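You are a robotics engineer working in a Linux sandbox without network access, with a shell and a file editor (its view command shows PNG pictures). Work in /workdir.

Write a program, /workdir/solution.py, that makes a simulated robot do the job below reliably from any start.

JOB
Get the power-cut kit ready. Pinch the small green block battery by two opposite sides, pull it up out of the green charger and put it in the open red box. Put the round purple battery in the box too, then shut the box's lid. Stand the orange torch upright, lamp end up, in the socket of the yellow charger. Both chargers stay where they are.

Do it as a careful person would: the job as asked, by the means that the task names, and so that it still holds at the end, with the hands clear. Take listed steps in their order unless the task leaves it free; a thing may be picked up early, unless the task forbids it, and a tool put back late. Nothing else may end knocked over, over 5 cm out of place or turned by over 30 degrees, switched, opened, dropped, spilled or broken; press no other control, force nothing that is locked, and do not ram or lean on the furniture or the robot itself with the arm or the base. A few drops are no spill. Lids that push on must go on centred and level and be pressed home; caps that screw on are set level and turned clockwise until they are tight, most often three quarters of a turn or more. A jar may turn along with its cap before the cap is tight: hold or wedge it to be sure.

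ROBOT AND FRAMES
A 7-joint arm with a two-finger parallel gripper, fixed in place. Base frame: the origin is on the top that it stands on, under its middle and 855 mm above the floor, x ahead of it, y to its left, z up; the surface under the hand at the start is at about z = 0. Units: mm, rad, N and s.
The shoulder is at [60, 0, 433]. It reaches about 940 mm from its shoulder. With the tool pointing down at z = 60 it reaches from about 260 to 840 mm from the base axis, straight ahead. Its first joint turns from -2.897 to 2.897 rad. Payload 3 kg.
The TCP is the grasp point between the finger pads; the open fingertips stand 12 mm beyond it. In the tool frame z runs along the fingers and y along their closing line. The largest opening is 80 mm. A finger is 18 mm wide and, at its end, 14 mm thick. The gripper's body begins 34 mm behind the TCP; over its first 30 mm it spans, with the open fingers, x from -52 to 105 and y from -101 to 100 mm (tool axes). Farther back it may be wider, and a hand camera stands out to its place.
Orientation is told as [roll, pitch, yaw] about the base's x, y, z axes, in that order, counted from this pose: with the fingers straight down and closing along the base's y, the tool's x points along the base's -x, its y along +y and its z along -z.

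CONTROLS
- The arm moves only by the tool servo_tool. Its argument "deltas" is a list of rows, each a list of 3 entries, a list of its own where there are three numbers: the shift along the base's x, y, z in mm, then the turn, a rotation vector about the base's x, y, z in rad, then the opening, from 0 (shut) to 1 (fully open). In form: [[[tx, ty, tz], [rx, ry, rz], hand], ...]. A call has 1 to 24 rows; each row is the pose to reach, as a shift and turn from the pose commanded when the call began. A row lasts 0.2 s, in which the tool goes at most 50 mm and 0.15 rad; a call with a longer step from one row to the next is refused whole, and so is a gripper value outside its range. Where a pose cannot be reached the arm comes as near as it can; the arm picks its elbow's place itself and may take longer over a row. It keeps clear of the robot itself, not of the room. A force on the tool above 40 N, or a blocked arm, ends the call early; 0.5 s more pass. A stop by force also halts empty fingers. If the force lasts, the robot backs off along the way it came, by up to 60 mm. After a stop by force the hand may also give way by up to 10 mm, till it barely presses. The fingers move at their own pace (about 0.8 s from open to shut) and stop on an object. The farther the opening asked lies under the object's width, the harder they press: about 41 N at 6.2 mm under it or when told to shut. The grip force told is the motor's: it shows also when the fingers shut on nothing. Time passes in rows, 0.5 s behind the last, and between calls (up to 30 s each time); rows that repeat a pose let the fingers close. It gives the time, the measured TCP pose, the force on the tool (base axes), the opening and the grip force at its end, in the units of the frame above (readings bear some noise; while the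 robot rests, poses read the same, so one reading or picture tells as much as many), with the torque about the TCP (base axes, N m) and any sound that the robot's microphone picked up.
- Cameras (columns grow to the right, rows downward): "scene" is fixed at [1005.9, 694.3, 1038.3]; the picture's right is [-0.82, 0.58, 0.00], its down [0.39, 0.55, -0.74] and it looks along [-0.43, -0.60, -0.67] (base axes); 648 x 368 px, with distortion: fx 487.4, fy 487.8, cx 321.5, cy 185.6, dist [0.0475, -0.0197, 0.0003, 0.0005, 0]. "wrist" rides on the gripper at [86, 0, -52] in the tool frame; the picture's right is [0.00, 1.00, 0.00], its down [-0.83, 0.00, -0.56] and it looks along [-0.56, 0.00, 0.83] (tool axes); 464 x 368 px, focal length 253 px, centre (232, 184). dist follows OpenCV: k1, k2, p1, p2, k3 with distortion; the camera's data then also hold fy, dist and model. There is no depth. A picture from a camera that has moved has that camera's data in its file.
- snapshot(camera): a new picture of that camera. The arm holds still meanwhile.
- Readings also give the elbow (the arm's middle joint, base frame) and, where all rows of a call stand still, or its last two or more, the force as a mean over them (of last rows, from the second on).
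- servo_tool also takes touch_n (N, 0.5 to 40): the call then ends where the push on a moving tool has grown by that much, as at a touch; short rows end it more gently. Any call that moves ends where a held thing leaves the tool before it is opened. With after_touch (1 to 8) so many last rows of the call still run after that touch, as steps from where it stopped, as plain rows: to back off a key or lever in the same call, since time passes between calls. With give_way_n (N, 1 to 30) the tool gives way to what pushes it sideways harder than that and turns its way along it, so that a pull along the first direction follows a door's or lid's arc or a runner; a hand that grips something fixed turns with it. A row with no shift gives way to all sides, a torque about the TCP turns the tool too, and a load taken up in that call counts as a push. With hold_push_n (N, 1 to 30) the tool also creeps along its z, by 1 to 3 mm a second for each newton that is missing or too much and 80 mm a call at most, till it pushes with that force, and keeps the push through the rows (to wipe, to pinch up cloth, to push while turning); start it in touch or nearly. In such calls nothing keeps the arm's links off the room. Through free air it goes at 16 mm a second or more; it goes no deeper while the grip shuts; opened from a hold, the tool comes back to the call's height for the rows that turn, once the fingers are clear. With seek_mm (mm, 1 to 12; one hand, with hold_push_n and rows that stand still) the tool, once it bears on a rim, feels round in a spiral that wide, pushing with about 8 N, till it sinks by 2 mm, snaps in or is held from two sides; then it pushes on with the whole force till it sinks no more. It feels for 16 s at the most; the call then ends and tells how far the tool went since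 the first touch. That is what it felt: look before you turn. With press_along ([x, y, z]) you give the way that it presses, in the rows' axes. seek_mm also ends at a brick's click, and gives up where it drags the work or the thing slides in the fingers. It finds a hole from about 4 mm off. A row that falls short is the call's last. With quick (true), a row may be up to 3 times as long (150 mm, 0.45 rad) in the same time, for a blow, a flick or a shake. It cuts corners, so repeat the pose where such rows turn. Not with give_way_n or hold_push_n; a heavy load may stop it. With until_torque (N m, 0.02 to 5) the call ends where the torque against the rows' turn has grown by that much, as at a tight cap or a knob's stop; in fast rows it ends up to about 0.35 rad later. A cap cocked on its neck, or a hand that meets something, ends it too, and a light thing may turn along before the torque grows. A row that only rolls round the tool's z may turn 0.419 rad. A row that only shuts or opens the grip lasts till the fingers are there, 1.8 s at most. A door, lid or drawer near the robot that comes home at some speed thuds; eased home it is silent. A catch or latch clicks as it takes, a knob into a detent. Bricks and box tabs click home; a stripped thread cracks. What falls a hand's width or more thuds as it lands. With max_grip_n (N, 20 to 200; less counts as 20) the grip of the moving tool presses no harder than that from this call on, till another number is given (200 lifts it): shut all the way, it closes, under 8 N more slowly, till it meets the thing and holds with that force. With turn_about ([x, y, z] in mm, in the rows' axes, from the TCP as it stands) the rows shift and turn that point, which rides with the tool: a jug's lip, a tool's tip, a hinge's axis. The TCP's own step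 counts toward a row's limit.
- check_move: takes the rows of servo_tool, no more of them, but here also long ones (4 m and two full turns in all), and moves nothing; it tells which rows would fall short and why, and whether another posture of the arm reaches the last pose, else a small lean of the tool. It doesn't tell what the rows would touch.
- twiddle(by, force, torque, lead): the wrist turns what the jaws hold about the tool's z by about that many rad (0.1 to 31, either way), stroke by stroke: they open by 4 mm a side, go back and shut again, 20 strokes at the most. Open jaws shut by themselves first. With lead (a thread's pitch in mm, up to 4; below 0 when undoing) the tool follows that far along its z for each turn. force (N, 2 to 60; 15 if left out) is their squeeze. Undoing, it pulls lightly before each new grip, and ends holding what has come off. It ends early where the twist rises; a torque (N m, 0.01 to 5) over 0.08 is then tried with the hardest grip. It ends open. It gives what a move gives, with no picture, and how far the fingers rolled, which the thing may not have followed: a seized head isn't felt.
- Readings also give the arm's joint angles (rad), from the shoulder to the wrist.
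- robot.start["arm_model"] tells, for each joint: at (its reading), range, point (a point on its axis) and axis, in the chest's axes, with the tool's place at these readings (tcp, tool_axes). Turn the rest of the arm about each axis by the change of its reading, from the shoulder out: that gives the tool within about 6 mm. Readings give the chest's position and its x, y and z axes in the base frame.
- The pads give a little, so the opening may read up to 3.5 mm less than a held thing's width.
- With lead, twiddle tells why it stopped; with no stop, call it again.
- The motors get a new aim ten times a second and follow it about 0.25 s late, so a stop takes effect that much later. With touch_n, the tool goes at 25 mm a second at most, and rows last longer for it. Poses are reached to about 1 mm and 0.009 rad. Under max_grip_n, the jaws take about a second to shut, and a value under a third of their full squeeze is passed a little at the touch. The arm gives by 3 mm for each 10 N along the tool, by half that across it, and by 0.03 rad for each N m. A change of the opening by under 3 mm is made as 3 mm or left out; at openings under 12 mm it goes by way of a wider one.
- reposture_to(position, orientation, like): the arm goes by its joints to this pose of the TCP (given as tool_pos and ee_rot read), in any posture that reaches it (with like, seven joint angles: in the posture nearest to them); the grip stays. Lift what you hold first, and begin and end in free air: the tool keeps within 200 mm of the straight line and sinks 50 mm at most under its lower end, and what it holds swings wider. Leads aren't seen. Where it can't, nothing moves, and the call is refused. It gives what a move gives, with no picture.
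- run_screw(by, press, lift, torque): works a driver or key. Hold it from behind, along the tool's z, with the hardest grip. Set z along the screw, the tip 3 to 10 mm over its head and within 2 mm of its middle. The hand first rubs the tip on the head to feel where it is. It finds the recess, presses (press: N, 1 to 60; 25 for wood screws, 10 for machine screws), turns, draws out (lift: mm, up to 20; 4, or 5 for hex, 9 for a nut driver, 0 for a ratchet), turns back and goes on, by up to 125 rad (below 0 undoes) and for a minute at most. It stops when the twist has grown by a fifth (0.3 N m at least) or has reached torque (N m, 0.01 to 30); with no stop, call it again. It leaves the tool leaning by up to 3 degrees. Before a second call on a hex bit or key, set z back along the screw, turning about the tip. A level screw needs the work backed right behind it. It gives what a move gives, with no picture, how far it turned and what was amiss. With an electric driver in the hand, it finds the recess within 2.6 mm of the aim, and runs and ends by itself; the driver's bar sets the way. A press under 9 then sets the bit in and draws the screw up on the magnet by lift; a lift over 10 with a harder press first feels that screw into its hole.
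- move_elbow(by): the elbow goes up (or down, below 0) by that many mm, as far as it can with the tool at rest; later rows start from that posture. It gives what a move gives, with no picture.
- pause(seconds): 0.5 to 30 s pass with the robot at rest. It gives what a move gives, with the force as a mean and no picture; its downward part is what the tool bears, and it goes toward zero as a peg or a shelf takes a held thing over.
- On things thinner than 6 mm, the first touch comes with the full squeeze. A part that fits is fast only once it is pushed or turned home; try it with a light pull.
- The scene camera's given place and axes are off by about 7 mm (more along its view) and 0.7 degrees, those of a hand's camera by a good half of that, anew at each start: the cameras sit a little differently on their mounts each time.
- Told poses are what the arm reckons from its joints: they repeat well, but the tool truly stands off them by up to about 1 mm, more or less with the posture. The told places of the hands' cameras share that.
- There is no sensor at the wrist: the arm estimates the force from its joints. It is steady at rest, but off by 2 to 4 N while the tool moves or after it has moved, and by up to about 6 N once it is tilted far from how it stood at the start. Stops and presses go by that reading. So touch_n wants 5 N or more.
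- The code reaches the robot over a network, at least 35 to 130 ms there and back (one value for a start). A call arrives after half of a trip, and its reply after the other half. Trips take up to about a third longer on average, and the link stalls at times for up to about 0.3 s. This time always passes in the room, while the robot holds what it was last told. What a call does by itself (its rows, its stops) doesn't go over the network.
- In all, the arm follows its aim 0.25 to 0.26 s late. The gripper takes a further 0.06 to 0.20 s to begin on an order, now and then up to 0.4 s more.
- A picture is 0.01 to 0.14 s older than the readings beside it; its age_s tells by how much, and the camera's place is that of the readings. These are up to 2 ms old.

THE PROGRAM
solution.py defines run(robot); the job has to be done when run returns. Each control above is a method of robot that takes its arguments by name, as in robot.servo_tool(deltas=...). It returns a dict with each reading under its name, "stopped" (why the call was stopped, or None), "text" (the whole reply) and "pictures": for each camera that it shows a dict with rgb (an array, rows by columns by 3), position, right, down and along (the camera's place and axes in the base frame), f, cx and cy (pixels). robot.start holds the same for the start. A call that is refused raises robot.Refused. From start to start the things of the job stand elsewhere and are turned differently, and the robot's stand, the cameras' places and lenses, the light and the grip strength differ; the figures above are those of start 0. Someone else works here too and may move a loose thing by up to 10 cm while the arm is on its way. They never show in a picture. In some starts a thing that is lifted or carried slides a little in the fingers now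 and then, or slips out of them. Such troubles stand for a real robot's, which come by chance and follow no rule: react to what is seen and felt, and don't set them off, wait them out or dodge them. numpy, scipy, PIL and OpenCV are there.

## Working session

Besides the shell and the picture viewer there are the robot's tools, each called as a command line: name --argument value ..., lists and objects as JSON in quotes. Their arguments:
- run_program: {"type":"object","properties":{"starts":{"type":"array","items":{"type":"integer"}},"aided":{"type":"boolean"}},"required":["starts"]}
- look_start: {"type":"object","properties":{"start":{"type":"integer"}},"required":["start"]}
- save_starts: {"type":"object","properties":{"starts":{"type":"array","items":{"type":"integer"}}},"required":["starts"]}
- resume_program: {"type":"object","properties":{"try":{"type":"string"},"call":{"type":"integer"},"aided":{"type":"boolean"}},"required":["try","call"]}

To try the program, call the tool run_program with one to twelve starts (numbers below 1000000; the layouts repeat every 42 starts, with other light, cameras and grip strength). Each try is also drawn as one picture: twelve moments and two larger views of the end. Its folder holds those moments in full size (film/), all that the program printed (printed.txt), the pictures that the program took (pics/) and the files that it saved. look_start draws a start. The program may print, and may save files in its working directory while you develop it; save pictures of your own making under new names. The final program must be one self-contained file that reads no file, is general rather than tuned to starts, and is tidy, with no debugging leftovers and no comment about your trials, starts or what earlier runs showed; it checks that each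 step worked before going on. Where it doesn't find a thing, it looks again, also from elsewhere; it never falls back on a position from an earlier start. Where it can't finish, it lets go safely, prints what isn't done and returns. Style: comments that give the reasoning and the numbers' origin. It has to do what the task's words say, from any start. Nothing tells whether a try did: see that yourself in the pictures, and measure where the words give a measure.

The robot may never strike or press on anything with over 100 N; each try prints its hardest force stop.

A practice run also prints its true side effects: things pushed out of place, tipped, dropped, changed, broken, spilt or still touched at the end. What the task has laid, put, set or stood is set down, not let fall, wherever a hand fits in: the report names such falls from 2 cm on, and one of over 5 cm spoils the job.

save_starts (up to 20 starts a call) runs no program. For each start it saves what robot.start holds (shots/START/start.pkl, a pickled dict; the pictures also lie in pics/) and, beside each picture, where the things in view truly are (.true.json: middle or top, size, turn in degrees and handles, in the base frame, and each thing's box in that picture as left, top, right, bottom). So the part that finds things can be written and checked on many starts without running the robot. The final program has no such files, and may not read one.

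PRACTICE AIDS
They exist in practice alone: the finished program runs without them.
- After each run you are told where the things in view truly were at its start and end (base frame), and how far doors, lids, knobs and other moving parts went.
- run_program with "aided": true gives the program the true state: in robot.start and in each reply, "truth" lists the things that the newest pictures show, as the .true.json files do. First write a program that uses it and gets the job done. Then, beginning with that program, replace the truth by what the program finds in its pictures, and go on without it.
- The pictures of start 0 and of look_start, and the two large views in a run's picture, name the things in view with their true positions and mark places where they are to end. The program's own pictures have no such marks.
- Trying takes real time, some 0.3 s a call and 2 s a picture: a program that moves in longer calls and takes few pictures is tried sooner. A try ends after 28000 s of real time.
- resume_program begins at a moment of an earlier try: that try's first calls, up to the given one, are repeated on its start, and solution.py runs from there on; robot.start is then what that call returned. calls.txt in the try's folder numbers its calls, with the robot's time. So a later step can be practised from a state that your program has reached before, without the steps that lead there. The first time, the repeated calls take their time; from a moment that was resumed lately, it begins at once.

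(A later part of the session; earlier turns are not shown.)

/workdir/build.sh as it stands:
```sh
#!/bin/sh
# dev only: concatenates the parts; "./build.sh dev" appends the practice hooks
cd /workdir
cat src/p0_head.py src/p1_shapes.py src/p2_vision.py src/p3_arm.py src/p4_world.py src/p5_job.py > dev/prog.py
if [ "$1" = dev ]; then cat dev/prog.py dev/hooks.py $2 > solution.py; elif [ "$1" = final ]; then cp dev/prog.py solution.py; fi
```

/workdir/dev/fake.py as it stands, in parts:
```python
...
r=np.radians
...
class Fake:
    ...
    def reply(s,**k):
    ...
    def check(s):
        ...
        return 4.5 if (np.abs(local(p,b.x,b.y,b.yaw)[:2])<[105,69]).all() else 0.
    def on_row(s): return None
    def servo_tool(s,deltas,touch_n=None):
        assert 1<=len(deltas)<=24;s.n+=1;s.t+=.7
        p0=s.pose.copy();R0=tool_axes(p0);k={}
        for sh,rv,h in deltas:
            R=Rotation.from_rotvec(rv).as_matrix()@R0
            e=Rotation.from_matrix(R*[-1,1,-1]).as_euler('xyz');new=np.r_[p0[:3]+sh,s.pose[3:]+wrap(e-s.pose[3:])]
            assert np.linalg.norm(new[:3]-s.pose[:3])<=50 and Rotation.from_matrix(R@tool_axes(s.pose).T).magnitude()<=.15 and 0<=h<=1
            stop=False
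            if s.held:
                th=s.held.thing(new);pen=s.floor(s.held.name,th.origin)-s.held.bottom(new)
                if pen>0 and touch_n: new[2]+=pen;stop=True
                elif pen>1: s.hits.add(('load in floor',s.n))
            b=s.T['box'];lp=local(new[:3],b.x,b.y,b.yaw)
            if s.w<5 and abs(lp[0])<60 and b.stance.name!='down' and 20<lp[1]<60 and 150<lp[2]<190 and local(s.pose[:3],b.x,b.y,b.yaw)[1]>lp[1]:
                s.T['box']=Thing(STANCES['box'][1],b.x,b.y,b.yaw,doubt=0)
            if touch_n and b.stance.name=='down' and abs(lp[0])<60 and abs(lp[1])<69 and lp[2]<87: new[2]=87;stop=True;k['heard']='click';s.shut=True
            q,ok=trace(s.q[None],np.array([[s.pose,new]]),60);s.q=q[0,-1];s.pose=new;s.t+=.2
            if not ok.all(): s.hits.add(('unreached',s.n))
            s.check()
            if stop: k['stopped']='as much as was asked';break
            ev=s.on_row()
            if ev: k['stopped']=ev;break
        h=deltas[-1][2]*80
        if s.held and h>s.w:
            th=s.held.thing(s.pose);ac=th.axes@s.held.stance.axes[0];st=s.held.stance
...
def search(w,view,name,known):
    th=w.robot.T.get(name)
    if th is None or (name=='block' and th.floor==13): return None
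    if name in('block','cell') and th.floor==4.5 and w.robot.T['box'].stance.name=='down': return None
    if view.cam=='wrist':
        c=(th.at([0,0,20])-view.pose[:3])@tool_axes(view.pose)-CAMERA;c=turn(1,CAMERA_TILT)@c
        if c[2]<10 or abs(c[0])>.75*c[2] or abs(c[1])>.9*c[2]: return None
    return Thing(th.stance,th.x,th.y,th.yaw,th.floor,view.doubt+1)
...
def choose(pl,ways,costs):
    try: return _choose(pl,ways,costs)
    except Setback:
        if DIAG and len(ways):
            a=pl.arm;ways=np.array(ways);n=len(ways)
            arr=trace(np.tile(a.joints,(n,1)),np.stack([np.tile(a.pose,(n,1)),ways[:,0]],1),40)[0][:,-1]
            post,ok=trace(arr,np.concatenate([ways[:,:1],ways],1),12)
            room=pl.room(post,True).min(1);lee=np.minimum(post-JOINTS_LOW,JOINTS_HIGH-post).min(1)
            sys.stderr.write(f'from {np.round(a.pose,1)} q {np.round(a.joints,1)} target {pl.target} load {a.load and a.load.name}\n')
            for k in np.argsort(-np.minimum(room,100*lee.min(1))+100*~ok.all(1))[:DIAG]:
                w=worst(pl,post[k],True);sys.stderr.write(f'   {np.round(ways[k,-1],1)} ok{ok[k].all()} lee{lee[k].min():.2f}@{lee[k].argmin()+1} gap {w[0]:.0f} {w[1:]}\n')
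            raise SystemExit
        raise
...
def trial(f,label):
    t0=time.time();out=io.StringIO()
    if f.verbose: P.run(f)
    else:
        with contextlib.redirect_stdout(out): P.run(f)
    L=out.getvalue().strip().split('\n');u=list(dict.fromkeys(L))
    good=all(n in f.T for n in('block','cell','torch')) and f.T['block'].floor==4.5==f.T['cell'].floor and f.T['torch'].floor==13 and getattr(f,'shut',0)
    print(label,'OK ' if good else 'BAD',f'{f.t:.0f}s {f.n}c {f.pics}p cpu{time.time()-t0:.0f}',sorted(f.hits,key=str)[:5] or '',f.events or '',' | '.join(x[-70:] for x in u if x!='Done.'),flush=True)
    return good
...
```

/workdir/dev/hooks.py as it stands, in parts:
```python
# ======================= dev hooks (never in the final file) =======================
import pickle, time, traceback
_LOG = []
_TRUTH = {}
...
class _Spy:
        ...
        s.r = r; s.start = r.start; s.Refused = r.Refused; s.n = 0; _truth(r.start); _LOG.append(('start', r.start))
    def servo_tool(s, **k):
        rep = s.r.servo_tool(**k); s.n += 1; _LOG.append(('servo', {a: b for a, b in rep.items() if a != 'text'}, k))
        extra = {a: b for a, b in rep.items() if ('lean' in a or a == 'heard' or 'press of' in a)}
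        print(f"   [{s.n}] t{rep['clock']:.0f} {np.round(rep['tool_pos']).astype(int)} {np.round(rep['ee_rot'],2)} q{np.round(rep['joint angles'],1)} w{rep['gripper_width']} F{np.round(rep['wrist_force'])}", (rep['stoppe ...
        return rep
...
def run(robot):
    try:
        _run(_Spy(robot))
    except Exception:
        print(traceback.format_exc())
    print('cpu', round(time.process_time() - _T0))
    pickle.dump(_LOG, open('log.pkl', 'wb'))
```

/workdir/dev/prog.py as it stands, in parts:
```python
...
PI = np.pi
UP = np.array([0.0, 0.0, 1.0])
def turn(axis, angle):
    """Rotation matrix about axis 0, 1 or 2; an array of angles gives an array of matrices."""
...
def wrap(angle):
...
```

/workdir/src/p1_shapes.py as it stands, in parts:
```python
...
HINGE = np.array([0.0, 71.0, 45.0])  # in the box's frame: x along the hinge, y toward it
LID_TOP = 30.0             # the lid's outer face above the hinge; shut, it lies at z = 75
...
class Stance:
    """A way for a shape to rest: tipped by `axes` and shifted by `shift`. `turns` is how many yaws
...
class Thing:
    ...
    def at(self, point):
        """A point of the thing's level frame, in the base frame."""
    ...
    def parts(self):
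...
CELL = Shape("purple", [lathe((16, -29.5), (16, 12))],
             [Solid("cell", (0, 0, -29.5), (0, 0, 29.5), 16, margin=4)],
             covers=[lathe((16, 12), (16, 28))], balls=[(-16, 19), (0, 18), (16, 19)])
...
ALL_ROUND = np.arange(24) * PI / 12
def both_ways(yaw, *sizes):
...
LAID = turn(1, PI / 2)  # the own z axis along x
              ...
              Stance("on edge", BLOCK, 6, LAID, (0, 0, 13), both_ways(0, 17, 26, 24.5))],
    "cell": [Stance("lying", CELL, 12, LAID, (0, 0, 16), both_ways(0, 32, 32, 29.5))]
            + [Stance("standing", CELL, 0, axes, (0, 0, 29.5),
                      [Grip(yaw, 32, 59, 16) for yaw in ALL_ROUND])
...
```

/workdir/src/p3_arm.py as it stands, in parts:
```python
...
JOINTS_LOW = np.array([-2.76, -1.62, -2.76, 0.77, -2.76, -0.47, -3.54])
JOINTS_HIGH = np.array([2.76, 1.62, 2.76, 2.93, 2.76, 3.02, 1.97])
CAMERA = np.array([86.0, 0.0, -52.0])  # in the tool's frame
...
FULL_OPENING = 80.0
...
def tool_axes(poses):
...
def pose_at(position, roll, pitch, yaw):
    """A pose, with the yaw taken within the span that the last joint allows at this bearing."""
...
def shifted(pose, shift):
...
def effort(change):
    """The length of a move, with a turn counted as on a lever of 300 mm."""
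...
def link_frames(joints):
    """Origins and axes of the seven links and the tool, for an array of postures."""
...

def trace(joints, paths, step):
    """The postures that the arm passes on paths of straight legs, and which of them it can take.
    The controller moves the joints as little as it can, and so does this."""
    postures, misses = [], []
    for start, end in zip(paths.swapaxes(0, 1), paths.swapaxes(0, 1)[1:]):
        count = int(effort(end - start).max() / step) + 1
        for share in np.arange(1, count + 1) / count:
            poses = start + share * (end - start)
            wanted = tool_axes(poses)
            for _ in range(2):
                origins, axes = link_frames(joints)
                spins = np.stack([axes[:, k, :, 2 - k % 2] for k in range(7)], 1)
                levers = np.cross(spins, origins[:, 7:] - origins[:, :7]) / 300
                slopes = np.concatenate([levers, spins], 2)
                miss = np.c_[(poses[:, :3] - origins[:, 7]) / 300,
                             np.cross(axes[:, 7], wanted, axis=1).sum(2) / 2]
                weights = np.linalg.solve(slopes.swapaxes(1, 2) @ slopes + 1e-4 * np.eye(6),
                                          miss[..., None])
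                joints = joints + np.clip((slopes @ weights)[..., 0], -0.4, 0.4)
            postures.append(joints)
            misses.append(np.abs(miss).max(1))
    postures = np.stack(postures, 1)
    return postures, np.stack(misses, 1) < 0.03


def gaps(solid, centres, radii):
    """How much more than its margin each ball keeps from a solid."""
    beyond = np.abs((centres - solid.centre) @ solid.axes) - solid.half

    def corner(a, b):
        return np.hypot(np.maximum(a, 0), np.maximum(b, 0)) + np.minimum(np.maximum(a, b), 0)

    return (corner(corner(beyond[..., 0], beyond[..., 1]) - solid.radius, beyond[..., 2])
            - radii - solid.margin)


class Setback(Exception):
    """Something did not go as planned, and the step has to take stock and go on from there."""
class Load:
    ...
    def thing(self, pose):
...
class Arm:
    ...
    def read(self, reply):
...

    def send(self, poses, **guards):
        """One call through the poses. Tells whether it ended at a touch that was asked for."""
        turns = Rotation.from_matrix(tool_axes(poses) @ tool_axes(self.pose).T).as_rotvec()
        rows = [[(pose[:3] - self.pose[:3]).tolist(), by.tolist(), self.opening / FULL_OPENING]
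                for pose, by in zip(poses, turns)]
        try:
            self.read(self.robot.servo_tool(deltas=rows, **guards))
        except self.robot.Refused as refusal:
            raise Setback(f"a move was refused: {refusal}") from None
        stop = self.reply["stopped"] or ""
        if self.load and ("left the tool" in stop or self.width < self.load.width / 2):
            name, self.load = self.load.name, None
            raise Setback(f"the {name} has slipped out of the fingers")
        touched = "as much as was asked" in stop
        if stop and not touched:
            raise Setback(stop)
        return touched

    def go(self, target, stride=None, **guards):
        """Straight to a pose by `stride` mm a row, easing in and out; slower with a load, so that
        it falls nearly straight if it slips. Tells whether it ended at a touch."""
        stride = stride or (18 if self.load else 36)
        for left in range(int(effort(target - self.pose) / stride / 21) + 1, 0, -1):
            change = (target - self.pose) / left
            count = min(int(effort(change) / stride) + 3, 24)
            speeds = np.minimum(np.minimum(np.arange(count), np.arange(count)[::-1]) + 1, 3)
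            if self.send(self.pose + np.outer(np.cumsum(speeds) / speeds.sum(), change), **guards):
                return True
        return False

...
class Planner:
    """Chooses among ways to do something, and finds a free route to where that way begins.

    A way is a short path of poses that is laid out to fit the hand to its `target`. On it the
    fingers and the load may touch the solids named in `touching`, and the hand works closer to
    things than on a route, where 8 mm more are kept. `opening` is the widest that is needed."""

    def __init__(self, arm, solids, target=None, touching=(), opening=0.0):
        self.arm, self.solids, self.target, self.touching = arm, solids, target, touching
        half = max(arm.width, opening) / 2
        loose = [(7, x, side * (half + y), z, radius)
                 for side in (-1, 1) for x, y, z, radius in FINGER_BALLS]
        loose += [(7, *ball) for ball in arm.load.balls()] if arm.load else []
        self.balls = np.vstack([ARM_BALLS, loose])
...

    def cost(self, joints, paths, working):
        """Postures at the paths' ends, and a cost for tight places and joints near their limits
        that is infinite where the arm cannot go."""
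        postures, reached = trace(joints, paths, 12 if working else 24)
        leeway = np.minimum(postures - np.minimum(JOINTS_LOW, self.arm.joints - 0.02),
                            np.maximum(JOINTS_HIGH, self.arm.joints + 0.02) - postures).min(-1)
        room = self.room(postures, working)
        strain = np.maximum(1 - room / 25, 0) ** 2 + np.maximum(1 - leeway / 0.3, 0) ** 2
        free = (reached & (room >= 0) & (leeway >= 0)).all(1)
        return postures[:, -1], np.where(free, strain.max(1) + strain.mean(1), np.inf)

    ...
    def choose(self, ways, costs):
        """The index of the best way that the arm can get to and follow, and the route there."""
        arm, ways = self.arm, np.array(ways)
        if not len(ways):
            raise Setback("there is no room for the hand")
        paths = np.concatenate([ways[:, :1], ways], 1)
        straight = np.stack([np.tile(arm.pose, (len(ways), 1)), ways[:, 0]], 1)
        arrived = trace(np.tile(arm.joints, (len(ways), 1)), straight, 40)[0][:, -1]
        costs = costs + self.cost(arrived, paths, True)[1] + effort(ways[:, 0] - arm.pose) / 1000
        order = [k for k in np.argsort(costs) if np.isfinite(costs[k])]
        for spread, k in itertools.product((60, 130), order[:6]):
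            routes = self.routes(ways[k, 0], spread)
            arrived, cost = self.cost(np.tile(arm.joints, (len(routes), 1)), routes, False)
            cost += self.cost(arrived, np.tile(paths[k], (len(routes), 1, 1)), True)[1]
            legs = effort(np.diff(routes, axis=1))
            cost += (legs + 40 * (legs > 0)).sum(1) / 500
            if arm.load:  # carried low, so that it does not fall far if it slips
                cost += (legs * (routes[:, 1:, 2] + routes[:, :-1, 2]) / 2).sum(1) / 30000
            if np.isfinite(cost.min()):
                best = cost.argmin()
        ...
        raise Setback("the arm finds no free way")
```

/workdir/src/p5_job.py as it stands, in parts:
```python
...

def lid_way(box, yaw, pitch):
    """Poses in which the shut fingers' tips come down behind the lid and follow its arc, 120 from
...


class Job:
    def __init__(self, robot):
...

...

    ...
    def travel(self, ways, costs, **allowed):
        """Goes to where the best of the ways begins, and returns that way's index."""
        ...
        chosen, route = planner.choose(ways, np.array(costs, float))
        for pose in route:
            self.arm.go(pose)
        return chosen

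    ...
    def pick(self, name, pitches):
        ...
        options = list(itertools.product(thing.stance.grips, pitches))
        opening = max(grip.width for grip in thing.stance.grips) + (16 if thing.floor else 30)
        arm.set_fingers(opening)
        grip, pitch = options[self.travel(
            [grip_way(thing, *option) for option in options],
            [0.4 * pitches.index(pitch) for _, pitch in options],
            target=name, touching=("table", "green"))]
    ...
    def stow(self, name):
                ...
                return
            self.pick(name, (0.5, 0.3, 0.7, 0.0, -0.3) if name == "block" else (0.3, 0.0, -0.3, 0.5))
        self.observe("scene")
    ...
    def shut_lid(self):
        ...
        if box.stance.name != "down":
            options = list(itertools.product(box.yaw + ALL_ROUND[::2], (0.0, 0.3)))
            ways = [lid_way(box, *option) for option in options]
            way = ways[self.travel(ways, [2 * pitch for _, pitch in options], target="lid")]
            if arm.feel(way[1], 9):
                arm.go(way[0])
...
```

run_program --starts '[5]' --aided true

```text
start 5: the program ran to its end; ended at 14 s after 7 calls; force stops 0; side effects: none; picture: runs/009_start5/film.png
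truly, at the start (base frame, mm): charged spare battery middle [600.0, -220.0, 38.0], turned 180.0 degrees; lunch box middle [524.0, 34.0, 22.0], turned -71.0 degrees; torch battery middle [747.0, 2.0, 16.0], turned -94.0 degrees; second lunch box lid middle [630.0, 70.0, 110.0], turned to 105.0 degrees (shut 0.0, open 105.0); orange torch middle [909.0, 3.0, 86.0], turned 168.0 degrees; torch charger cradle top [840.0, -220.0, 13.0], turned 180.0 degrees
truly, at the end (base frame, mm): charged spare battery middle [600.0, -220.0, 38.0], turned 180.0 degrees; lunch box middle [524.0, 34.0, 22.0], turned -71.0 degrees; torch battery middle [747.0, 2.0, 16.0], turned -94.0 degrees; second lunch box lid middle [630.0, 70.0, 110.0], turned to 105.0 degrees (shut 0.0, open 105.0); orange torch middle [909.0, 3.0, 86.0], turned 168.0 degrees; torch charger cradle top [840.0, -220.0, 13.0], turned 180.0 degrees; spares cabinet tape drawer middle [456.0, -293.0, 375.0], slid to 0.0 (shut 0.0, open 120.0)
truly, parts that move: second lunch box lid turns from 0 (shut) to 105 (open) degrees: 105 at the start, 105 to 105 on the way, 105 at the end; spares cabinet bulbs drawer slides from 0 (shut) to 120 (open) mm: 0 at the start, 0 to 0 on the way, 0 at the end; spares cabinet tape drawer slides from 0 (shut) to 120 (open) mm: 0 at the start, 0 to 0 on the way, 0 at the end; spares cabinet hooks drawer slides from 0 (shut) to 120 (open) mm: 0 at the start, 0 to 0 on the way, 0 at the end; spares cabinet washers drawer slides from 0 (shut) to 120 (open) mm: 0 at the start, 0 to 0 on the way, 0 at the end; spares cabinet knobs drawer slides from 0 (shut) to 120 (open) mm: -0 at the start, -0 to -0 on the way, -0 at the end; spares cabinet found keys drawer slides from 0 (shut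) to 120 (open) mm: 0 at the start, 0 to 0 on the way, 0 at the end
0.5 [ 0.82  0.14 -0.6   2.25  0.02  1.08 -0.2 ] [-0.054 -0.005  0.055  0.001 -0.01  -0.001  0.01 ] [-0.4  0.5  0.  -0.  -0.  -0. ] 1.4 None [170.0, 47.0, 736.8]
0.5 [ 1.23  0.21 -1.01  2.25  0.13  1.08 -0.28] [-0.057 -0.018  0.059  0.001 -0.018 -0.005  0.015] [ 0.1 -0.1 -0.5  0.  -0.  -0. ] 1.4 None [164.1, 72.1, 734.0]
-1.2 [ 0.01  0.11  0.22  2.25 -0.08  1.08 -0.11] [ 0.055 -0.002 -0.055 -0.     0.008 -0.001 -0.006] [-0.1  0.3  0.1  0.  -0.   0. ] 2.7 None [174.9, 21.2, 738.0]
0.1 [ 0.17  0.11  0.07  2.25 -0.06  1.07 -0.13] [-0.098  0.001  0.099 -0.001 -0.011  0.001  0.009] [ 0.   0.  -0.2  0.   0.  -0. ] 0.9 None [174.8, 21.9, 738.1]
clock: 8.6
tool_pos: [519.1, 100.6, 299.3]
ee_rot: [0.002, 0.298, 0.401]
wrist_force: [0.8, -0.4, 1.0]
torque: [0.01, 0.01, 0.02]
gripper_width: 80.1
grip_force: 0.0
joint angles: [0.068, 0.112, 0.166, 2.25, -0.075, 1.075, -0.12]
elbow: [174.8, 21.9, 738.1]
chest position: [-0.1, -0.1, 433.0]
chest axes: [[1.0, 0.0, 0.0], [0.0, 1.0, 0.0], [0.0, 0.0, 1.0]]
[ 0.089  0.    -0.088 -0.001  0.03   0.003 -0.02 ]
[-0.003 -0.002  0.003  0.002  0.002 -0.004 -0.002]
```

```bash
cd /workdir; python - <<'EOF'
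p='src/p3_arm.py';s=open(p).read()
a=s.index('def trace(joints, paths, step):');b=s.index('def gaps(')
s=s[:a]+'''def reach(joints, poses, rounds=2):
    """Postures near the given ones with the tool at the poses, and whether it gets there.
    The controller moves the joints as little as it can, and so does this."""
    wanted = tool_axes(poses)
    for _ in range(rounds):
        origins, axes = link_frames(joints)
        spins = np.stack([axes[..., k, :, 2 - k % 2] for k in range(7)], -2)
        levers = np.cross(spins, origins[..., 7:, :] - origins[..., :7, :]) / 300
        slopes = np.concatenate([levers, spins], -1)
        miss = np.concatenate([(poses[..., :3] - origins[..., 7, :]) / 300,
                               np.cross(axes[..., 7, :, :], wanted, axis=-2).sum(-1) / 2], -1)
        weights = np.linalg.solve(slopes.swapaxes(-1, -2) @ slopes + 1e-4 * np.eye(6),
                                  miss[..., None])
        joints = joints + np.clip((slopes @ weights)[..., 0], -0.4, 0.4)
    return joints, np.abs(miss).max(-1) < 0.03


def trace(joints, paths, step):
    """The postures that the arm passes on paths of straight legs, and which paths it can keep to."""
    joints = np.broadcast_to(joints, (len(paths), 7))
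    postures, kept = [joints], np.ones(len(paths), bool)
    for start, end in zip(paths.swapaxes(0, 1), paths.swapaxes(0, 1)[1:]):
        for poses in np.linspace(start, end, int(effort(end - start).max() / step) + 2)[1:]:
            joints, reached = reach(joints, poses)
            postures.append(joints)
            kept &= reached
    return np.stack(postures, 1), kept


def swivels(joints, poses):
    """Each posture, then four to either side of it with the elbow swung round and the tool still."""
    family = [reach(joints, poses, 4)[0]]
    for side in (-1, 1):
        joints, nudge = family[0], side * np.array([1.0, 0, -1, 0, 0, 0, 0])
        for _ in range(4):
            nudge = 0.35 * nudge / (np.linalg.norm(nudge, axis=-1, keepdims=True) + 1e-9)
            family.append(reach(joints + nudge, poses, 3)[0])
            joints, nudge = family[-1], family[-1] - joints
    return np.stack(family, 1)


'''+s[b:]
s=s.replace('''    def send(self, poses, **guards):
        """One call through the poses. Tells whether it ended at a touch that was asked for."""
        turns = Rotation.from_matrix(tool_axes(poses) @ tool_axes(self.pose).T).as_rotvec()
        rows = [[(pose[:3] - self.pose[:3]).tolist(), by.tolist(), self.opening / FULL_OPENING]
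                for pose, by in zip(poses, turns)]
        try:
            self.read(self.robot.servo_tool(deltas=rows, **guards))
''','''    def call(self, control, **arguments):
        """Makes a move. Tells whether it ended at a touch that was asked for."""
        try:
            self.read(control(**arguments))
''')
s=s.replace('''    def go(self, target, stride=None, **guards):''','''    def send(self, poses, **guards):
        turns = Rotation.from_matrix(tool_axes(poses) @ tool_axes(self.pose).T).as_rotvec()
        rows = [[(pose[:3] - self.pose[:3]).tolist(), by.tolist(), self.opening / FULL_OPENING]
                for pose, by in zip(poses, turns)]
        return self.call(self.robot.servo_tool, deltas=rows, **guards)

    def swivel(self, posture):
        self.call(self.robot.reposture_to, position=self.pose[:3].tolist(),
                  orientation=wrap(self.pose[3:]).tolist(), like=posture.tolist())

    def go(self, target, stride=None, **guards):''')
a=s.index('    def cost(self, joints, paths, working):')
s=s[:a]+'''    def strain(self, postures, kept, working):
        """For each row of postures a cost for tight places and for joints near their limits, which
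        is infinite where the arm cannot go."""
        leeway = np.minimum(postures - np.minimum(JOINTS_LOW, self.arm.joints - 0.02),
                            np.maximum(JOINTS_HIGH, self.arm.joints + 0.02) - postures).min(-1)
        kept = kept & (leeway >= 0).all(1)
        costs = np.full(len(kept), np.inf)
        if kept.any():
            room = self.room(postures[kept], working)
            strain = 2 * np.maximum(1 - room / 25, 0) ** 2 + np.maximum(1 - leeway[kept] / 0.3, 0) ** 2
            costs[kept] = np.where(room.min(1) >= 0, strain.max(1) + strain.mean(1), np.inf)
        return costs

    def routes(self, goal, spread):
        """Paths of three legs to a goal: straight, up and over, and by random detours."""
        start = self.arm.pose
        routes = [[start, start, goal, goal], [start, goal, goal, goal]]
        for lift in (0, 25, 50, 90, 140, 200):
            level = max(start[2], goal[2]) + lift
            first, last = (shifted(pose, (level - pose[2]) * UP) for pose in (start, goal))
            routes += [[start, first, last, goal], [start, first, goal, goal],
                       [start, start, last, goal], [start, last, goal, goal]]
        while len(routes) < 80:
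            vias = []
            for share, twist in np.sort(self.random.uniform(-0.4, 1.4, (2, 2)).clip(0, 1), 0):
                via = start + (goal - start) * np.repeat([share, twist], 3)
                offset = spread * self.random.normal(size=3)
                via[:3] += offset[0], offset[1], abs(offset[2]) * self.random.choice([-0.4, 0.3, 1])
                vias.append(via)
            routes.append([start, *vias, goal])
        return np.array(routes)

    def route(self, way, posture, spread):
        """The best free route to a way, as poses (6 numbers) to go to and postures (7) to swivel
        to, or None. If a posture is wanted at the way's start, the rest of the route is traced
        backward from it, and the elbow swivels after the first leg to join the two."""
        arm, routes = self.arm, self.routes(way[0], spread)
        head, kept = trace(arm.joints, routes[:, :2], 24)
        if posture is None:
            tail, rest_kept = trace(head[:, -1], routes[:, 1:], 24)
            bridge = head[:, :0]
        else:
            tail, rest_kept = trace(posture, routes[:, :0:-1], 24)
            tail = tail[:, ::-1]
            bridge, joined = reach(np.linspace(head[:, -1], tail[:, 0], 9, axis=1)[:, 1:],
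                                   routes[:, 1:2], 4)
            kept &= joined.all(1) & (np.abs(np.diff(bridge, axis=1)).max((1, 2)) < 0.4)
        cost = self.strain(np.concatenate([head, bridge, tail], 1), kept & rest_kept, False)
        cost += self.strain(*trace(tail[:, -1], np.tile(way, (len(routes), 1, 1)), 12), True)
        legs = effort(np.diff(routes, axis=1))
        cost += (legs + 40 * (legs > 0)).sum(1) / 500
        if arm.load:  # carried low, so that it does not fall far if it slips
            cost += (legs * (routes[:, 1:, 2] + routes[:, :-1, 2]) / 2).sum(1) / 30000
        best = cost.argmin()
        if np.isinf(cost[best]):
            return None
        # A swivel goes straight in the joints, so the tool stays in place only over short steps.
        steps, last = [routes[best, 1]] if legs[best, 0] else [], head[best, -1]
        for k, posture in enumerate(bridge[best]):
            if k == 7 or np.abs(bridge[best, k + 1] - last).max() > 0.5:
                steps.append(posture)
                last = posture
        return steps + list(routes[best, 2:][legs[best, 1:] > 0])

    def choose(self, ways, costs):
        """The index of the best way that the arm can get to and follow, and the route there."""
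        arm, ways = self.arm, np.array(ways)
        straight = np.stack([np.tile(arm.pose, (len(ways), 1)), ways[:, 0]], 1)
        postures = swivels(trace(arm.joints, straight, 40)[0][:, -1], ways[:, :1][:, 0])
        ways = np.concatenate([ways[:, :1], ways], 1)
        strain = self.strain(*trace(postures.reshape(-1, 7), ways.repeat(9, 0), 15), True)
        costs = (strain.reshape(-1, 9) + [0, 0.3, 0.4, 0.5, 0.6, 0.3, 0.4, 0.5, 0.6]
                 + (costs + effort(ways[:, 0] - arm.pose) / 1000)[:, None])
        order = [k for k in np.argsort(costs.min(1))[:8] if np.isfinite(costs[k].min())]
        for spread, k in itertools.product((60, 130), order):
            for swivel in np.argsort(costs[k])[:2]:
                if np.isfinite(costs[k, swivel]):
                    route = self.route(ways[k], postures[k, swivel] if swivel else None, spread)
                    if route is not None:
                        return k, route
        raise Setback("the arm finds no free way")
'''
s=s.replace("ways[:, :1][:, 0]","ways[:, 0]")
s=s.replace('''    fingers and the load may touch the solids named in `touching`, and the hand works closer to
    things than on a route, where 8 mm more are kept. `opening` is the widest that is needed."""''','''    fingers and the load may touch the solids named in `touching`. `opening` is the widest that the
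    fingers will need."""''')
s=s.replace("JOINTS_HIGH = np.array([2.76, 1.62, 2.76, 2.93,","JOINTS_HIGH = np.array([2.76, 1.62, 2.76, 2.94,")
open(p,'w').write(s)

p='src/p1_shapes.py';s=open(p).read()
s=s.replace('''    "cell": [Stance("lying", CELL, 12, LAID, (0, 0, 16), both_ways(0, 32, 32, 29.5))]''','''    "cell": [Stance("lying", CELL, 12, LAID, (0, 0, 16),
                    both_ways(0, 32, 32, 29.5) + both_ways(PI / 2, 59, 32, 16))]''')
open(p,'w').write(s)

p='src/p5_job.py';s=open(p).read()
a=s.index('def lid_way(');b=s.index('class Job:')
s=s[:a]+'''def lid_way(box, along, yaw, pitch):
    """Poses in which the shut fingers' tips come in behind the lid, `along` from its middle, and
    follow its arc, 118 from the hinge. Along any other line the lid would drag the light box."""
    extent = 9 * abs(np.sin(yaw)) + 14 * abs(np.cos(yaw))  # of the fingers, toward the lid
    tips = np.array([box.at(HINGE + turn(0, -angle) @ [along, -118, LID_TOP] + [0, extent, 0])
                     for angle in np.radians([111, 100, 88, 76, 64, 52, 40, 28, 16])])
    first = pose_at(tips[0], 0, pitch, box.yaw + yaw)
    fingers = tool_axes(first)[:, 2]
    return [shifted(first, -52 * fingers)] + [shifted(first, tip - tips[0] - 12 * fingers)
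                                              for tip in tips]


'''+s[b:]
s=s.replace('''        for pose in route:
            self.arm.go(pose)
''','''        for step in route:
            (self.arm.swivel if len(step) == 7 else self.arm.go)(step)
''')
s=s.replace('''            options = list(itertools.product(box.yaw + ALL_ROUND[::2], (0.0, 0.3)))
            ways = [lid_way(box, *option) for option in options]
            way = ways[self.travel(ways, [2 * pitch for _, pitch in options], target="lid")]
''','''            # Straight down at the middle or, where that is too near the base, leaning at a corner.
            options = [(0, yaw, 0.0) for yaw in ALL_ROUND[::2]]
            options += [(72 * np.cos(yaw), yaw, pitch) for yaw in (0, PI) for pitch in (0.3, 0.6, 0.9)]
            ways = [lid_way(box, *option) for option in options]
            way = ways[self.travel(ways, [pitch for _, _, pitch in options], target="lid")]
''')
s=s.replace("(0.5, 0.3, 0.7, 0.0, -0.3) if name","(0.5, 0.3, 0.0, -0.3) if name")
s=s.replace('''        opening = max(grip.width for grip in thing.stance.grips) + (16 if thing.floor else 30)
''','''        opening = max(grip.width for grip in thing.stance.grips) + (16 if thing.floor else 28)
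''')
s=s.replace('''            [0.4 * pitches.index(pitch) for _, pitch in options],''','''            [0.4 * pitches.index(pitch) + 1.5 * (grip.width > 55) for grip, pitch in options],''')
open(p,'w').write(s)

p='dev/fake.py';s=open(p).read()
s=s.replace("q,ok=trace(s.q[None],np.array([[s.pose,new]]),60)","q,ok=trace(s.q,np.array([[s.pose,new]]),60)")
s=s.replace("c=(th.at([0,0,20])-view.pose[:3])","c=(np.vstack(th.parts()).mean(0)+20*UP*(name=='torch')-view.pose[:3])")
s=s.replace("    def on_row(s): return None\n","""    def on_row(s): return None
    def reposture_to(s,position,orientation,like):
        s.n+=1;q1=reach(np.array(like),s.pose,4)[0];s.t+=.7+np.abs(q1-s.q).max()/.55;s.sw=getattr(s,'sw',0)+1
        for q in np.linspace(s.q,q1,7):
            s.q=q;s.check();s.dev=max(getattr(s,'dev',0),np.linalg.norm(link_frames(q)[0][7]-s.pose[:3]))
        if s.verbose: print('   swivel',np.round(s.q,1))
        return s.reply()
""")
s=s.replace("{f.pics}p cpu","{f.pics}p sw{getattr(f,\"sw\",0)} dev{getattr(f,\"dev\",0):.0f} cpu")
s=s.replace("""            arr=trace(np.tile(a.joints,(n,1)),np.stack([np.tile(a.pose,(n,1)),ways[:,0]],1),40)[0][:,-1]
""","""            arr=swivels(trace(a.joints,np.stack([np.tile(a.pose,(n,1)),ways[:,0]],1),40)[0][:,-1],ways[:,0]).reshape(-1,7);ways=ways.repeat(9,0)
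""").replace("100*~ok.all(1)","100*~ok").replace("ok{ok[k].all()}","sw{k%9} ok{ok[k]}")
open(p,'w').write(s)
p='dev/hooks.py';s=open(p).read()
s=s.replace("""    def servo_tool(s, **k):
        rep = s.r.servo_tool(**k);""","""    def reposture_to(s, **k): return s.servo_tool(f='reposture_to', **k)
    def servo_tool(s, f='servo_tool', **k):
        rep = getattr(s.r, f)(**k);""").replace('''print(f"   [{s.n}] t''','''print(f"   [{s.n}]{'S' * (f[0] == 'r')} t''')
s=s.replace("import pickle, time, traceback\n","""import pickle, time, traceback, builtins
_F = []
def print(*a, **k):
    t = ' '.join(map(str, a)); _F.append(t)
    if not t.startswith('  '): builtins.print(t)
""").replace("    pickle.dump(_LOG","    open('trace.txt', 'w').write('\\n'.join(_F))\n    pickle.dump(_LOG")
open(p,'w').write(s)
EOF
./build.sh; cd dev; cat > fall.sh <<'EOF'
export OMP_NUM_THREADS=1 OPENBLAS_NUM_THREADS=1
(python ${1:-fake.py} $(seq 0 20) > f1.txt 2>&1 &  python ${1:-fake.py} $(seq 21 41) > f2.txt 2>&1; wait); cat f1.txt f2.txt | cut -c1-${W:-170}
EOF
DIAG=2 sh fall.sh
```

```text
from [ 652.5 -159.7  228.8    0.     0.6    1.3] q [ 0.1  0.6 -0.3  1.9 -0.6  0.9 -1. ] target block load None
   [ 550.  -220.    51.8    0.     0.5    0. ] sw6 okTrue lee0.61@2 gap -9 ('torch', [5, -88, 0, 38, 49], np.int64(6))
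   [ 550.  -220.    51.8    0.     0.5    0. ] sw7 okTrue lee0.51@2 gap -9 ('torch', [5, -88, 0, 38, 49], np.int64(6))
^ 0
1 OK  142s 82c 20p sw2 dev9 cpu9   
2 OK  161s 88c 20p sw5 dev9 cpu11   
3 OK  144s 82c 20p sw2 dev15 cpu9   
from [741.   20.   42.1   0.   -0.3  -2.1] q [ 0.7  1.5 -1.   1.3  0.9  1.1  1.9] target None load cell
   [421.8  29.7  21.6   0.   -0.3  -0.1] sw3 okTrue lee0.08@5 gap -7 ('lid', [7, 0, 82, -54, 21], np.int64(7))
   [421.8  29.7  21.6   0.   -0.3  -0.1] sw4 okTrue lee-0.05@5 gap -7 ('lid', [7, 0, 82, -54, 21], np.int64(7))
^ 4
from [459.9   8.3 175.5  -0.    0.6  -2.1] q [ 0.5  0.2 -0.5  2.7  1.6  0.6  0.6] target cell load None
   [747.    2.   17.1   0.   -0.3   3.1] sw1 okTrue lee0.25@4 gap -7 ('torch', [7, 93, 0, -60, 24], np.int64(1))
   [747.    2.   17.1   0.   -0.3   3.1] sw5 okTrue lee0.26@4 gap -7 ('torch', [7, 93, 0, -60, 24], np.int64(1))
^ 5
from [ 681.  -130.    41.     0.     0.     0.4] q [ 0.2  1.  -0.4  1.7  0.6  0.5 -1. ] target None load cell
   [475.9  56.1  20.5   0.    0.    0.3] sw0 okTrue lee0.42@4 gap -5 ('lid', [7, 93, 0, -60, 24], np.int64(7))
   [475.9  56.1  20.5   0.    0.    0.3] sw5 okTrue lee0.44@4 gap -5 ('lid', [7, 93, 0, -60, 24], np.int64(7))
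^ 6
from [478.8 -31.  181.    0.    0.2  -2.1] q [ 0.8  0.3 -0.8  2.6  1.2  0.5  1.1] target cell load None
   [593.  -43.   17.8   0.    0.5  -0.1] sw0 okTrue lee0.55@2 gap -5 ('lid', [7, 0, 47, 3, 11], np.int64(0))
   [593.  -43.   17.8   0.    0.5  -0.1] sw4 okTrue lee0.64@2 gap -5 ('lid', [7, 0, 47, 3, 11], np.int64(0))
^ 7
from [488.6  26.2 190.9   0.    0.2  -2.1] q [ 0.7  0.2 -0.5  2.6  1.   0.3  1.3] target cell load None
   [614.  -36.   17.1   0.    0.3  -0.8] sw5 okTrue lee0.62@2 gap -24 ('lid', [7, 66, 0, -82, 22], np.int64(1))
   [614.  -36.   17.1   0.    0.3  -0.8] sw1 okTrue lee0.69@2 gap -24 ('lid', [7, 66, 0, -82, 22], np.int64(1))
^ 8
from [ 634.  -142.    42.1    0.     0.3   -0.8] q [ 0.2  1.  -0.6  1.7  0.9  1.   0. ] target None load cell
   [461.   57.5  21.6   0.    0.3  -0.8] sw7 okTrue lee0.55@4 gap 0 ('lid', [7, 93, 0, -60, 24], np.int64(1))
   [461.   57.5  21.6   0.    0.3  -0.8] sw0 okTrue lee0.51@4 gap 0 ('lid', [7, 93, 0, -60, 24], np.int64(0))
^ 9
from [417.3  27.3 312.8   0.    0.6  -0.5] q [ 0.3 -0.1 -0.4  2.5  0.2  1.3  0.3] target lid load None
   [427.9 -56.7 116.3   0.    0.6  -0.3] sw1 okTrue lee0.58@4 gap 45 ('lid', [5, -88, 0, 70, 49], np.int64(5))
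   [427.9 -56.7 116.3   0.    0.6  -0.3] sw8 okTrue lee0.65@4 gap 45 ('lid', [5, -88, 0, 70, 49], np.int64(5))
^ 10
11 OK  149s 81c 20p sw1 dev13 cpu12   
from [ 702.5 -109.7  228.8    0.     0.6    1.3] q [ 0.   0.7 -0.1  1.7 -0.6  1.1 -0.9] target block load None
   [ 600.  -170.    51.8    0.     0.5   -0. ] sw8 okTrue lee0.40@2 gap -3 ('cabinet', [5, -44, 0, 0, 55], np.int64(0))
   [ 600.  -170.    51.8    0.     0.5    1.6] sw0 okTrue lee0.81@2 gap -5 ('cabinet', [4, 0, 0, 0, 57], np.int64(0))
^ 12
13 BAD 231s 138c 38p sw3 dev6 cpu24   the torch in its charger: the torch is not where it was | Not done: the torch in its charger
from [ 550.  -220.    96.8    0.     0.5    1.6] q [ 0.3  0.8 -0.6  2.3 -0.4  0.1 -1.3] target None load block
   [462.  116.2  43.3   0.    0.5  -1.8] sw4 okTrue lee0.43@4 gap -1 ('lid', [7, 0, 82, -54, 21], np.int64(7))
   [462.  116.2  43.3   0.    0.5  -1.8] sw3 okTrue lee0.44@4 gap -1 ('lid', [7, 0, 82, -54, 21], np.int64(7))
^ 14
from [455.1 -60.3 312.8   0.    0.6   1. ] q [ 1.7  1.  -1.6  2.5  0.5  1.1 -1.5] target lid load None
   [408.7  13.3 117.8   0.    0.3   2.6] sw1 okTrue lee-0.27@4 gap 5 ('stand', [4, 0, 0, 0, 57], np.int64(5))
   [408.7  13.3 117.8   0.    0.3   2.6] sw0 okTrue lee-0.27@4 gap 0 ('stand', [4, 0, 0, 0, 57], np.int64(5))
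^ 15
from [ 702.5 -159.7  228.8    0.     0.6    1.3] q [ 0.2  0.7 -0.3  1.7 -0.5  1.  -1.1] target block load None
   [ 600.  -220.    51.8    0.     0.5    0. ] sw0 okTrue lee0.60@2 gap -25 ('lid', [7, 93, 0, -60, 24], np.int64(3))
   [ 600.  -220.    51.8    0.     0.5    0. ] sw8 okTrue lee0.25@2 gap -25 ('lid', [7, 93, 0, -60, 24], np.int64(3))
^ 16
from [ 644.  -128.    42.1    0.     0.3    2.2] q [ 0.   0.9 -0.2  2.  -0.4  0.1 -1.9] target None load cell
   [370.1  -2.1  21.6   0.    0.3   0.8] sw2 okTrue lee0.17@4 gap -2 ('block', [7, -34, 0, -60, 23], np.int64(7))
   [370.1  -2.1  21.6   0.    0.3   0.8] sw4 okTrue lee0.20@4 gap -2 ('block', [7, -34, 0, -60, 23], np.int64(7))
^ 17
from [613.  -14.   42.8   0.    0.5  -1.2] q [ 0.7  1.2 -0.9  1.8  1.5  1.4  0.2] target None load cell
   [383.6  42.7  22.3   0.    0.5   2.1] sw5 okTrue lee0.02@6 gap -8 ('block', [7, 0, -65, -54, 21], np.int64(7))
   [383.6  42.7  22.3   0.    0.5   2.1] sw0 okTrue lee0.00@6 gap -8 ('block', [7, 0, -65, -54, 21], np.int64(7))
^ 18
from [697.  -59.   41.    0.    0.    0.1] q [ 0.2  1.  -0.3  1.7  0.5  0.5 -0.6] target None load cell
   [468.   63.7  20.5   0.    0.    2.1] sw3 okTrue lee0.38@4 gap -1 ('block', [7, 0, 61, -54, 21], np.int64(7))
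   [468.   63.7  20.5   0.    0.    2.1] sw4 okTrue lee0.41@4 gap -1 ('block', [7, 0, 61, -54, 21], np.int64(7))
^ 19
from [587.  -42.   42.1   0.   -0.3   2.7] q [ 0.3  0.9 -0.4  1.9  0.6  0.8 -3.2] target None load cell
   [472.7 107.8  21.6   0.   -0.3   3.9] sw2 okTrue lee0.13@7 gap -1 ('box', [7, 0, -35, -25, 16], np.int64(7))
   [472.7 107.8  21.6   0.   -0.3   3.9] sw4 okTrue lee0.38@7 gap -1 ('box', [7, 0, -35, -25, 16], np.int64(7))
^ 20
from [772.  -39.   42.8   0.    0.5  -2.2] q [ 0.3  1.2 -0.6  1.4  1.5  0.9  1.1] target None load cell
   [453.8  24.2  22.3   0.    0.5   0.4] sw0 okTrue lee0.63@4 gap -0 ('box', [7, 0, 61, -54, 21], np.int64(7))
   [453.8  24.2  22.3   0.    0.5   0.4] sw5 okTrue lee0.64@4 gap -0 ('box', [7, 0, 61, -54, 21], np.int64(7))
^ 21
from [ 734.8 -185.2  216.1    0.     0.6    1.3] q [ 0.1  0.8 -0.3  1.5 -0.4  1.  -1.1] target block load None
   [ 550.  -220.    51.8    0.     0.5    0. ] sw8 okTrue lee0.36@2 gap -37 ('lid', [7, 0, 82, -54, 21], np.int64(3))
   [ 550.  -220.    51.8    0.     0.5    0. ] sw7 okTrue lee0.49@2 gap -37 ('lid', [7, 0, 82, -54, 21], np.int64(3))
^ 22
from [665.  -42.   42.8   0.    0.5  -0.8] q [ 0.2  1.1 -0.4  1.4  0.7  1.2  0.2] target None load cell
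   [362.5  60.2  22.3   0.    0.5  -0.3] sw4 okTrue lee0.30@4 gap -13 ('box', [7, 0, -48, -25, 16], np.int64(7))
   [362.5  60.2  22.3   0.    0.5  -0.3] sw3 okTrue lee0.31@4 gap -13 ('box', [7, 0, -48, -25, 16], np.int64(7))
^ 23
from [ 702.5 -109.7  228.8    0.     0.6    1.3] q [ 0.1  0.7 -0.1  1.7 -0.6  1.1 -1. ] target block load None
   [ 600.  -170.    51.8    0.     0.5   -0. ] sw8 okTrue lee0.39@2 gap -3 ('cabinet', [5, -44, 0, 0, 55], np.int64(0))
   [ 600.  -170.    51.8    0.     0.5    1.6] sw0 okTrue lee0.81@2 gap -4 ('cabinet', [4, 0, 0, 0, 57], np.int64(1))
^ 24
25 OK  144s 80c 20p sw1 dev13 cpu10   
from [497.7 214.3 175.5   0.    0.6   2.6] q [ 1.7  0.7 -1.   2.6 -0.1  0.  -1.7] target cell load None
   [819.  -36.   17.1   0.   -0.3   0. ] sw7 okTrue lee0.02@2 gap -14 ('lid', [4, 0, 0, 0, 57], np.int64(6))
   [819.  -36.   17.1   0.   -0.3   0. ] sw8 okTrue lee-0.11@2 gap -15 ('lid', [4, 0, 0, 0, 57], np.int64(6))
^ 26
from [640.  -52.   42.1   0.    0.3   0.4] q [ 0.5  1.  -0.5  1.7  0.5  0.8 -0.7] target None load cell
   [433.  148.   21.6   0.    0.3  -0.5] sw7 okTrue lee0.54@4 gap -3 ('block', [7, -34, 0, -60, 23], np.int64(7))
   [433.  148.   21.6   0.    0.3  -0.5] sw8 okTrue lee0.46@2 gap -3 ('block', [7, -34, 0, -60, 23], np.int64(7))
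^ 27
from [501.1 -29.5 181.    0.    0.2  -2.1] q [ 0.1  0.2 -0.2  2.6  0.9  0.3  1.2] target cell load None
   [ 636.  -114.    17.8    0.     0.5   -0.1] sw1 okTrue lee0.53@2 gap 2 ('lid', [7, 93, 0, -60, 24], np.int64(6))
   [ 636.  -114.    17.8    0.     0.5   -0.1] sw0 okTrue lee0.53@2 gap 2 ('lid', [7, 93, 0, -60, 24], np.int64(6))
^ 28
from [587.  -29.7 194.3   0.    0.9   1.3] q [ 0.4  0.6 -0.3  2.  -0.7  1.2 -0.6] target block load None
   [ 550.  -170.    51.1    0.    -0.3   -1.6] sw7 okTrue lee0.52@2 gap -13 ('torch', [7, 0, 70, -92, 34], np.int64(3))
   [ 550.  -170.    51.1    0.    -0.3   -1.6] sw8 okTrue lee0.38@2 gap -13 ('torch', [7, 0, 70, -92, 34], np.int64(3))
^ 29
from [ 550.  -220.    96.8    0.     0.5    0. ] q [ 0.5  1.1 -0.9  1.8  0.7  1.2 -0.8] target None load block
   [432.8   6.9  43.3   0.    0.5  -2.3] sw5 okTrue lee0.26@4 gap 5 ('lid', [7, 0, 82, -54, 21], np.int64(7))
   [432.8   6.9  43.3   0.    0.5  -2.3] sw6 okTrue lee0.24@4 gap 5 ('lid', [7, 0, 82, -54, 21], np.int64(7))
^ 30
from [ 677.5 -159.7  228.8    0.     0.6    1.9] q [-0.4  0.5  0.3  2.  -1.2  0.7 -1.1] target block load None
   [ 600.  -220.    51.8    0.     0.5    0. ] sw8 okTrue lee0.52@2 gap -10 ('cabinet', [4, 0, 0, 0, 57], np.int64(1))
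   [ 600.  -220.    51.1    0.     0.3    1.6] sw8 okTrue lee0.69@6 gap -18 ('lid', [5, -88, 0, 70, 49], np.int64(6))
^ 31
from [ 500.  -220.    96.8    0.     0.5    1.6] q [ 0.4  0.8 -0.7  2.4 -0.5  0.  -1.3] target None load block
   [349.3 107.8  43.3   0.    0.5  -1.9] sw8 okTrue lee0.11@4 gap -1 ('lid', [7, 0, 82, -54, 21], np.int64(7))
   [355.5  78.4  43.3   0.    0.5  -1.9] sw8 okTrue lee0.11@4 gap -1 ('lid', [7, 0, 82, -54, 21], np.int64(7))
^ 32
from [522.8 -52.6 262.8   0.    0.9   1.3] q [ 0.6  0.3 -0.4  2.3 -0.7  1.2 -0.6] target block load None
   [ 500.  -220.    51.1    0.     0.3    1.6] sw0 okTrue lee0.51@6 gap -15 ('torch', [7, 0, -74, -92, 34], np.int64(3))
   [ 500.  -220.    51.1    0.     0.3    1.6] sw5 okTrue lee0.49@6 gap -15 ('torch', [7, 0, -74, -92, 34], np.int64(3))
^ 33
34 OK  142s 80c 20p sw1 dev13 cpu9   
from [ 45.5 382.5 312.8   0.    0.6   1.6] q [ 2.1  0.  -0.5  2.3  0.   1.4  0. ] target lid load None
   [-24.  429.4 117.8   0.    0.3   3.1] sw0 okTrue lee-0.03@4 gap -6 ('stand', [4, 0, 80, 0, 58], np.int64(1))
   [-24.  429.4 117.8   0.    0.3   3.1] sw1 okTrue lee-0.03@4 gap -11 ('stand', [4, 0, 80, 0, 58], np.int64(1))
^ 35
from [ 696.  -165.    41.     0.     0.    -0.3] q [ 0.4  1.2 -0.7  1.6  1.   0.8 -0.5] target None load cell
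   [406.2 108.8  20.5   0.    0.    0.3] sw2 okTrue lee0.28@6 gap -7 ('box', [7, 0, 35, -25, 16], np.int64(7))
   [406.2 108.8  20.5   0.    0.    0.3] sw1 okTrue lee0.32@4 gap -7 ('box', [7, 0, 35, -25, 16], np.int64(7))
^ 36
from [ 652.5 -159.7  228.8    0.     0.6    1.3] q [ 0.1  0.6 -0.3  1.9 -0.6  0.9 -1. ] target block load None
   [ 550.  -220.    51.1    0.     0.3    1.6] sw6 okTrue lee0.58@6 gap -11 ('torch', [5, -88, 0, 70, 49], np.int64(6))
   [ 550.  -220.    51.1    0.     0.3    1.6] sw5 okTrue lee0.61@6 gap -11 ('torch', [5, -88, 0, 70, 49], np.int64(6))
^ 37
from [ 550.  -220.    96.8    0.     0.5    0. ] q [ 0.5  1.1 -0.9  1.8  0.7  1.2 -0.8] target None load block
   [454.1   9.4  43.3   0.    0.5   2.3] sw6 okTrue lee0.07@6 gap 15 ('box', [7, -34, 0, -60, 23], np.int64(7))
   [454.1   9.4  43.3   0.    0.5   2.3] sw5 okTrue lee0.07@6 gap 15 ('box', [7, -34, 0, -60, 23], np.int64(7))
^ 38
from [ 652.5 -159.7  228.8    0.     0.6    1.3] q [ 0.1  0.6 -0.3  1.9 -0.6  0.9 -1. ] target block load None
   [ 550.  -220.    51.1    0.     0.3    0. ] sw7 okTrue lee0.62@2 gap -19 ('cabinet', [5, -88, 0, -28, 49], np.int64(0))
   [ 550.  -220.    51.1    0.     0.3    0. ] sw8 okTrue lee0.51@2 gap -19 ('cabinet', [5, -88, 0, -28, 49], np.int64(0))
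^ 39
40 OK  158s 86c 20p sw4 dev5 cpu11 [('unreached', 58)]  
from [686.  -40.   42.1   0.    0.3  -0.3] q [ 0.3  1.1 -0.5  1.5  0.6  1.  -0.1] target None load cell
   [445.6 111.3  21.6   0.    0.3   0.6] sw1 okTrue lee0.48@4 gap -2 ('block', [7, -34, 0, -60, 23], np.int64(7))
   [445.6 111.3  21.6   0.    0.3   0.6] sw4 okTrue lee0.49@4 gap -2 ('block', [7, -34, 0, -60, 23], np.int64(7))
^ 41
```

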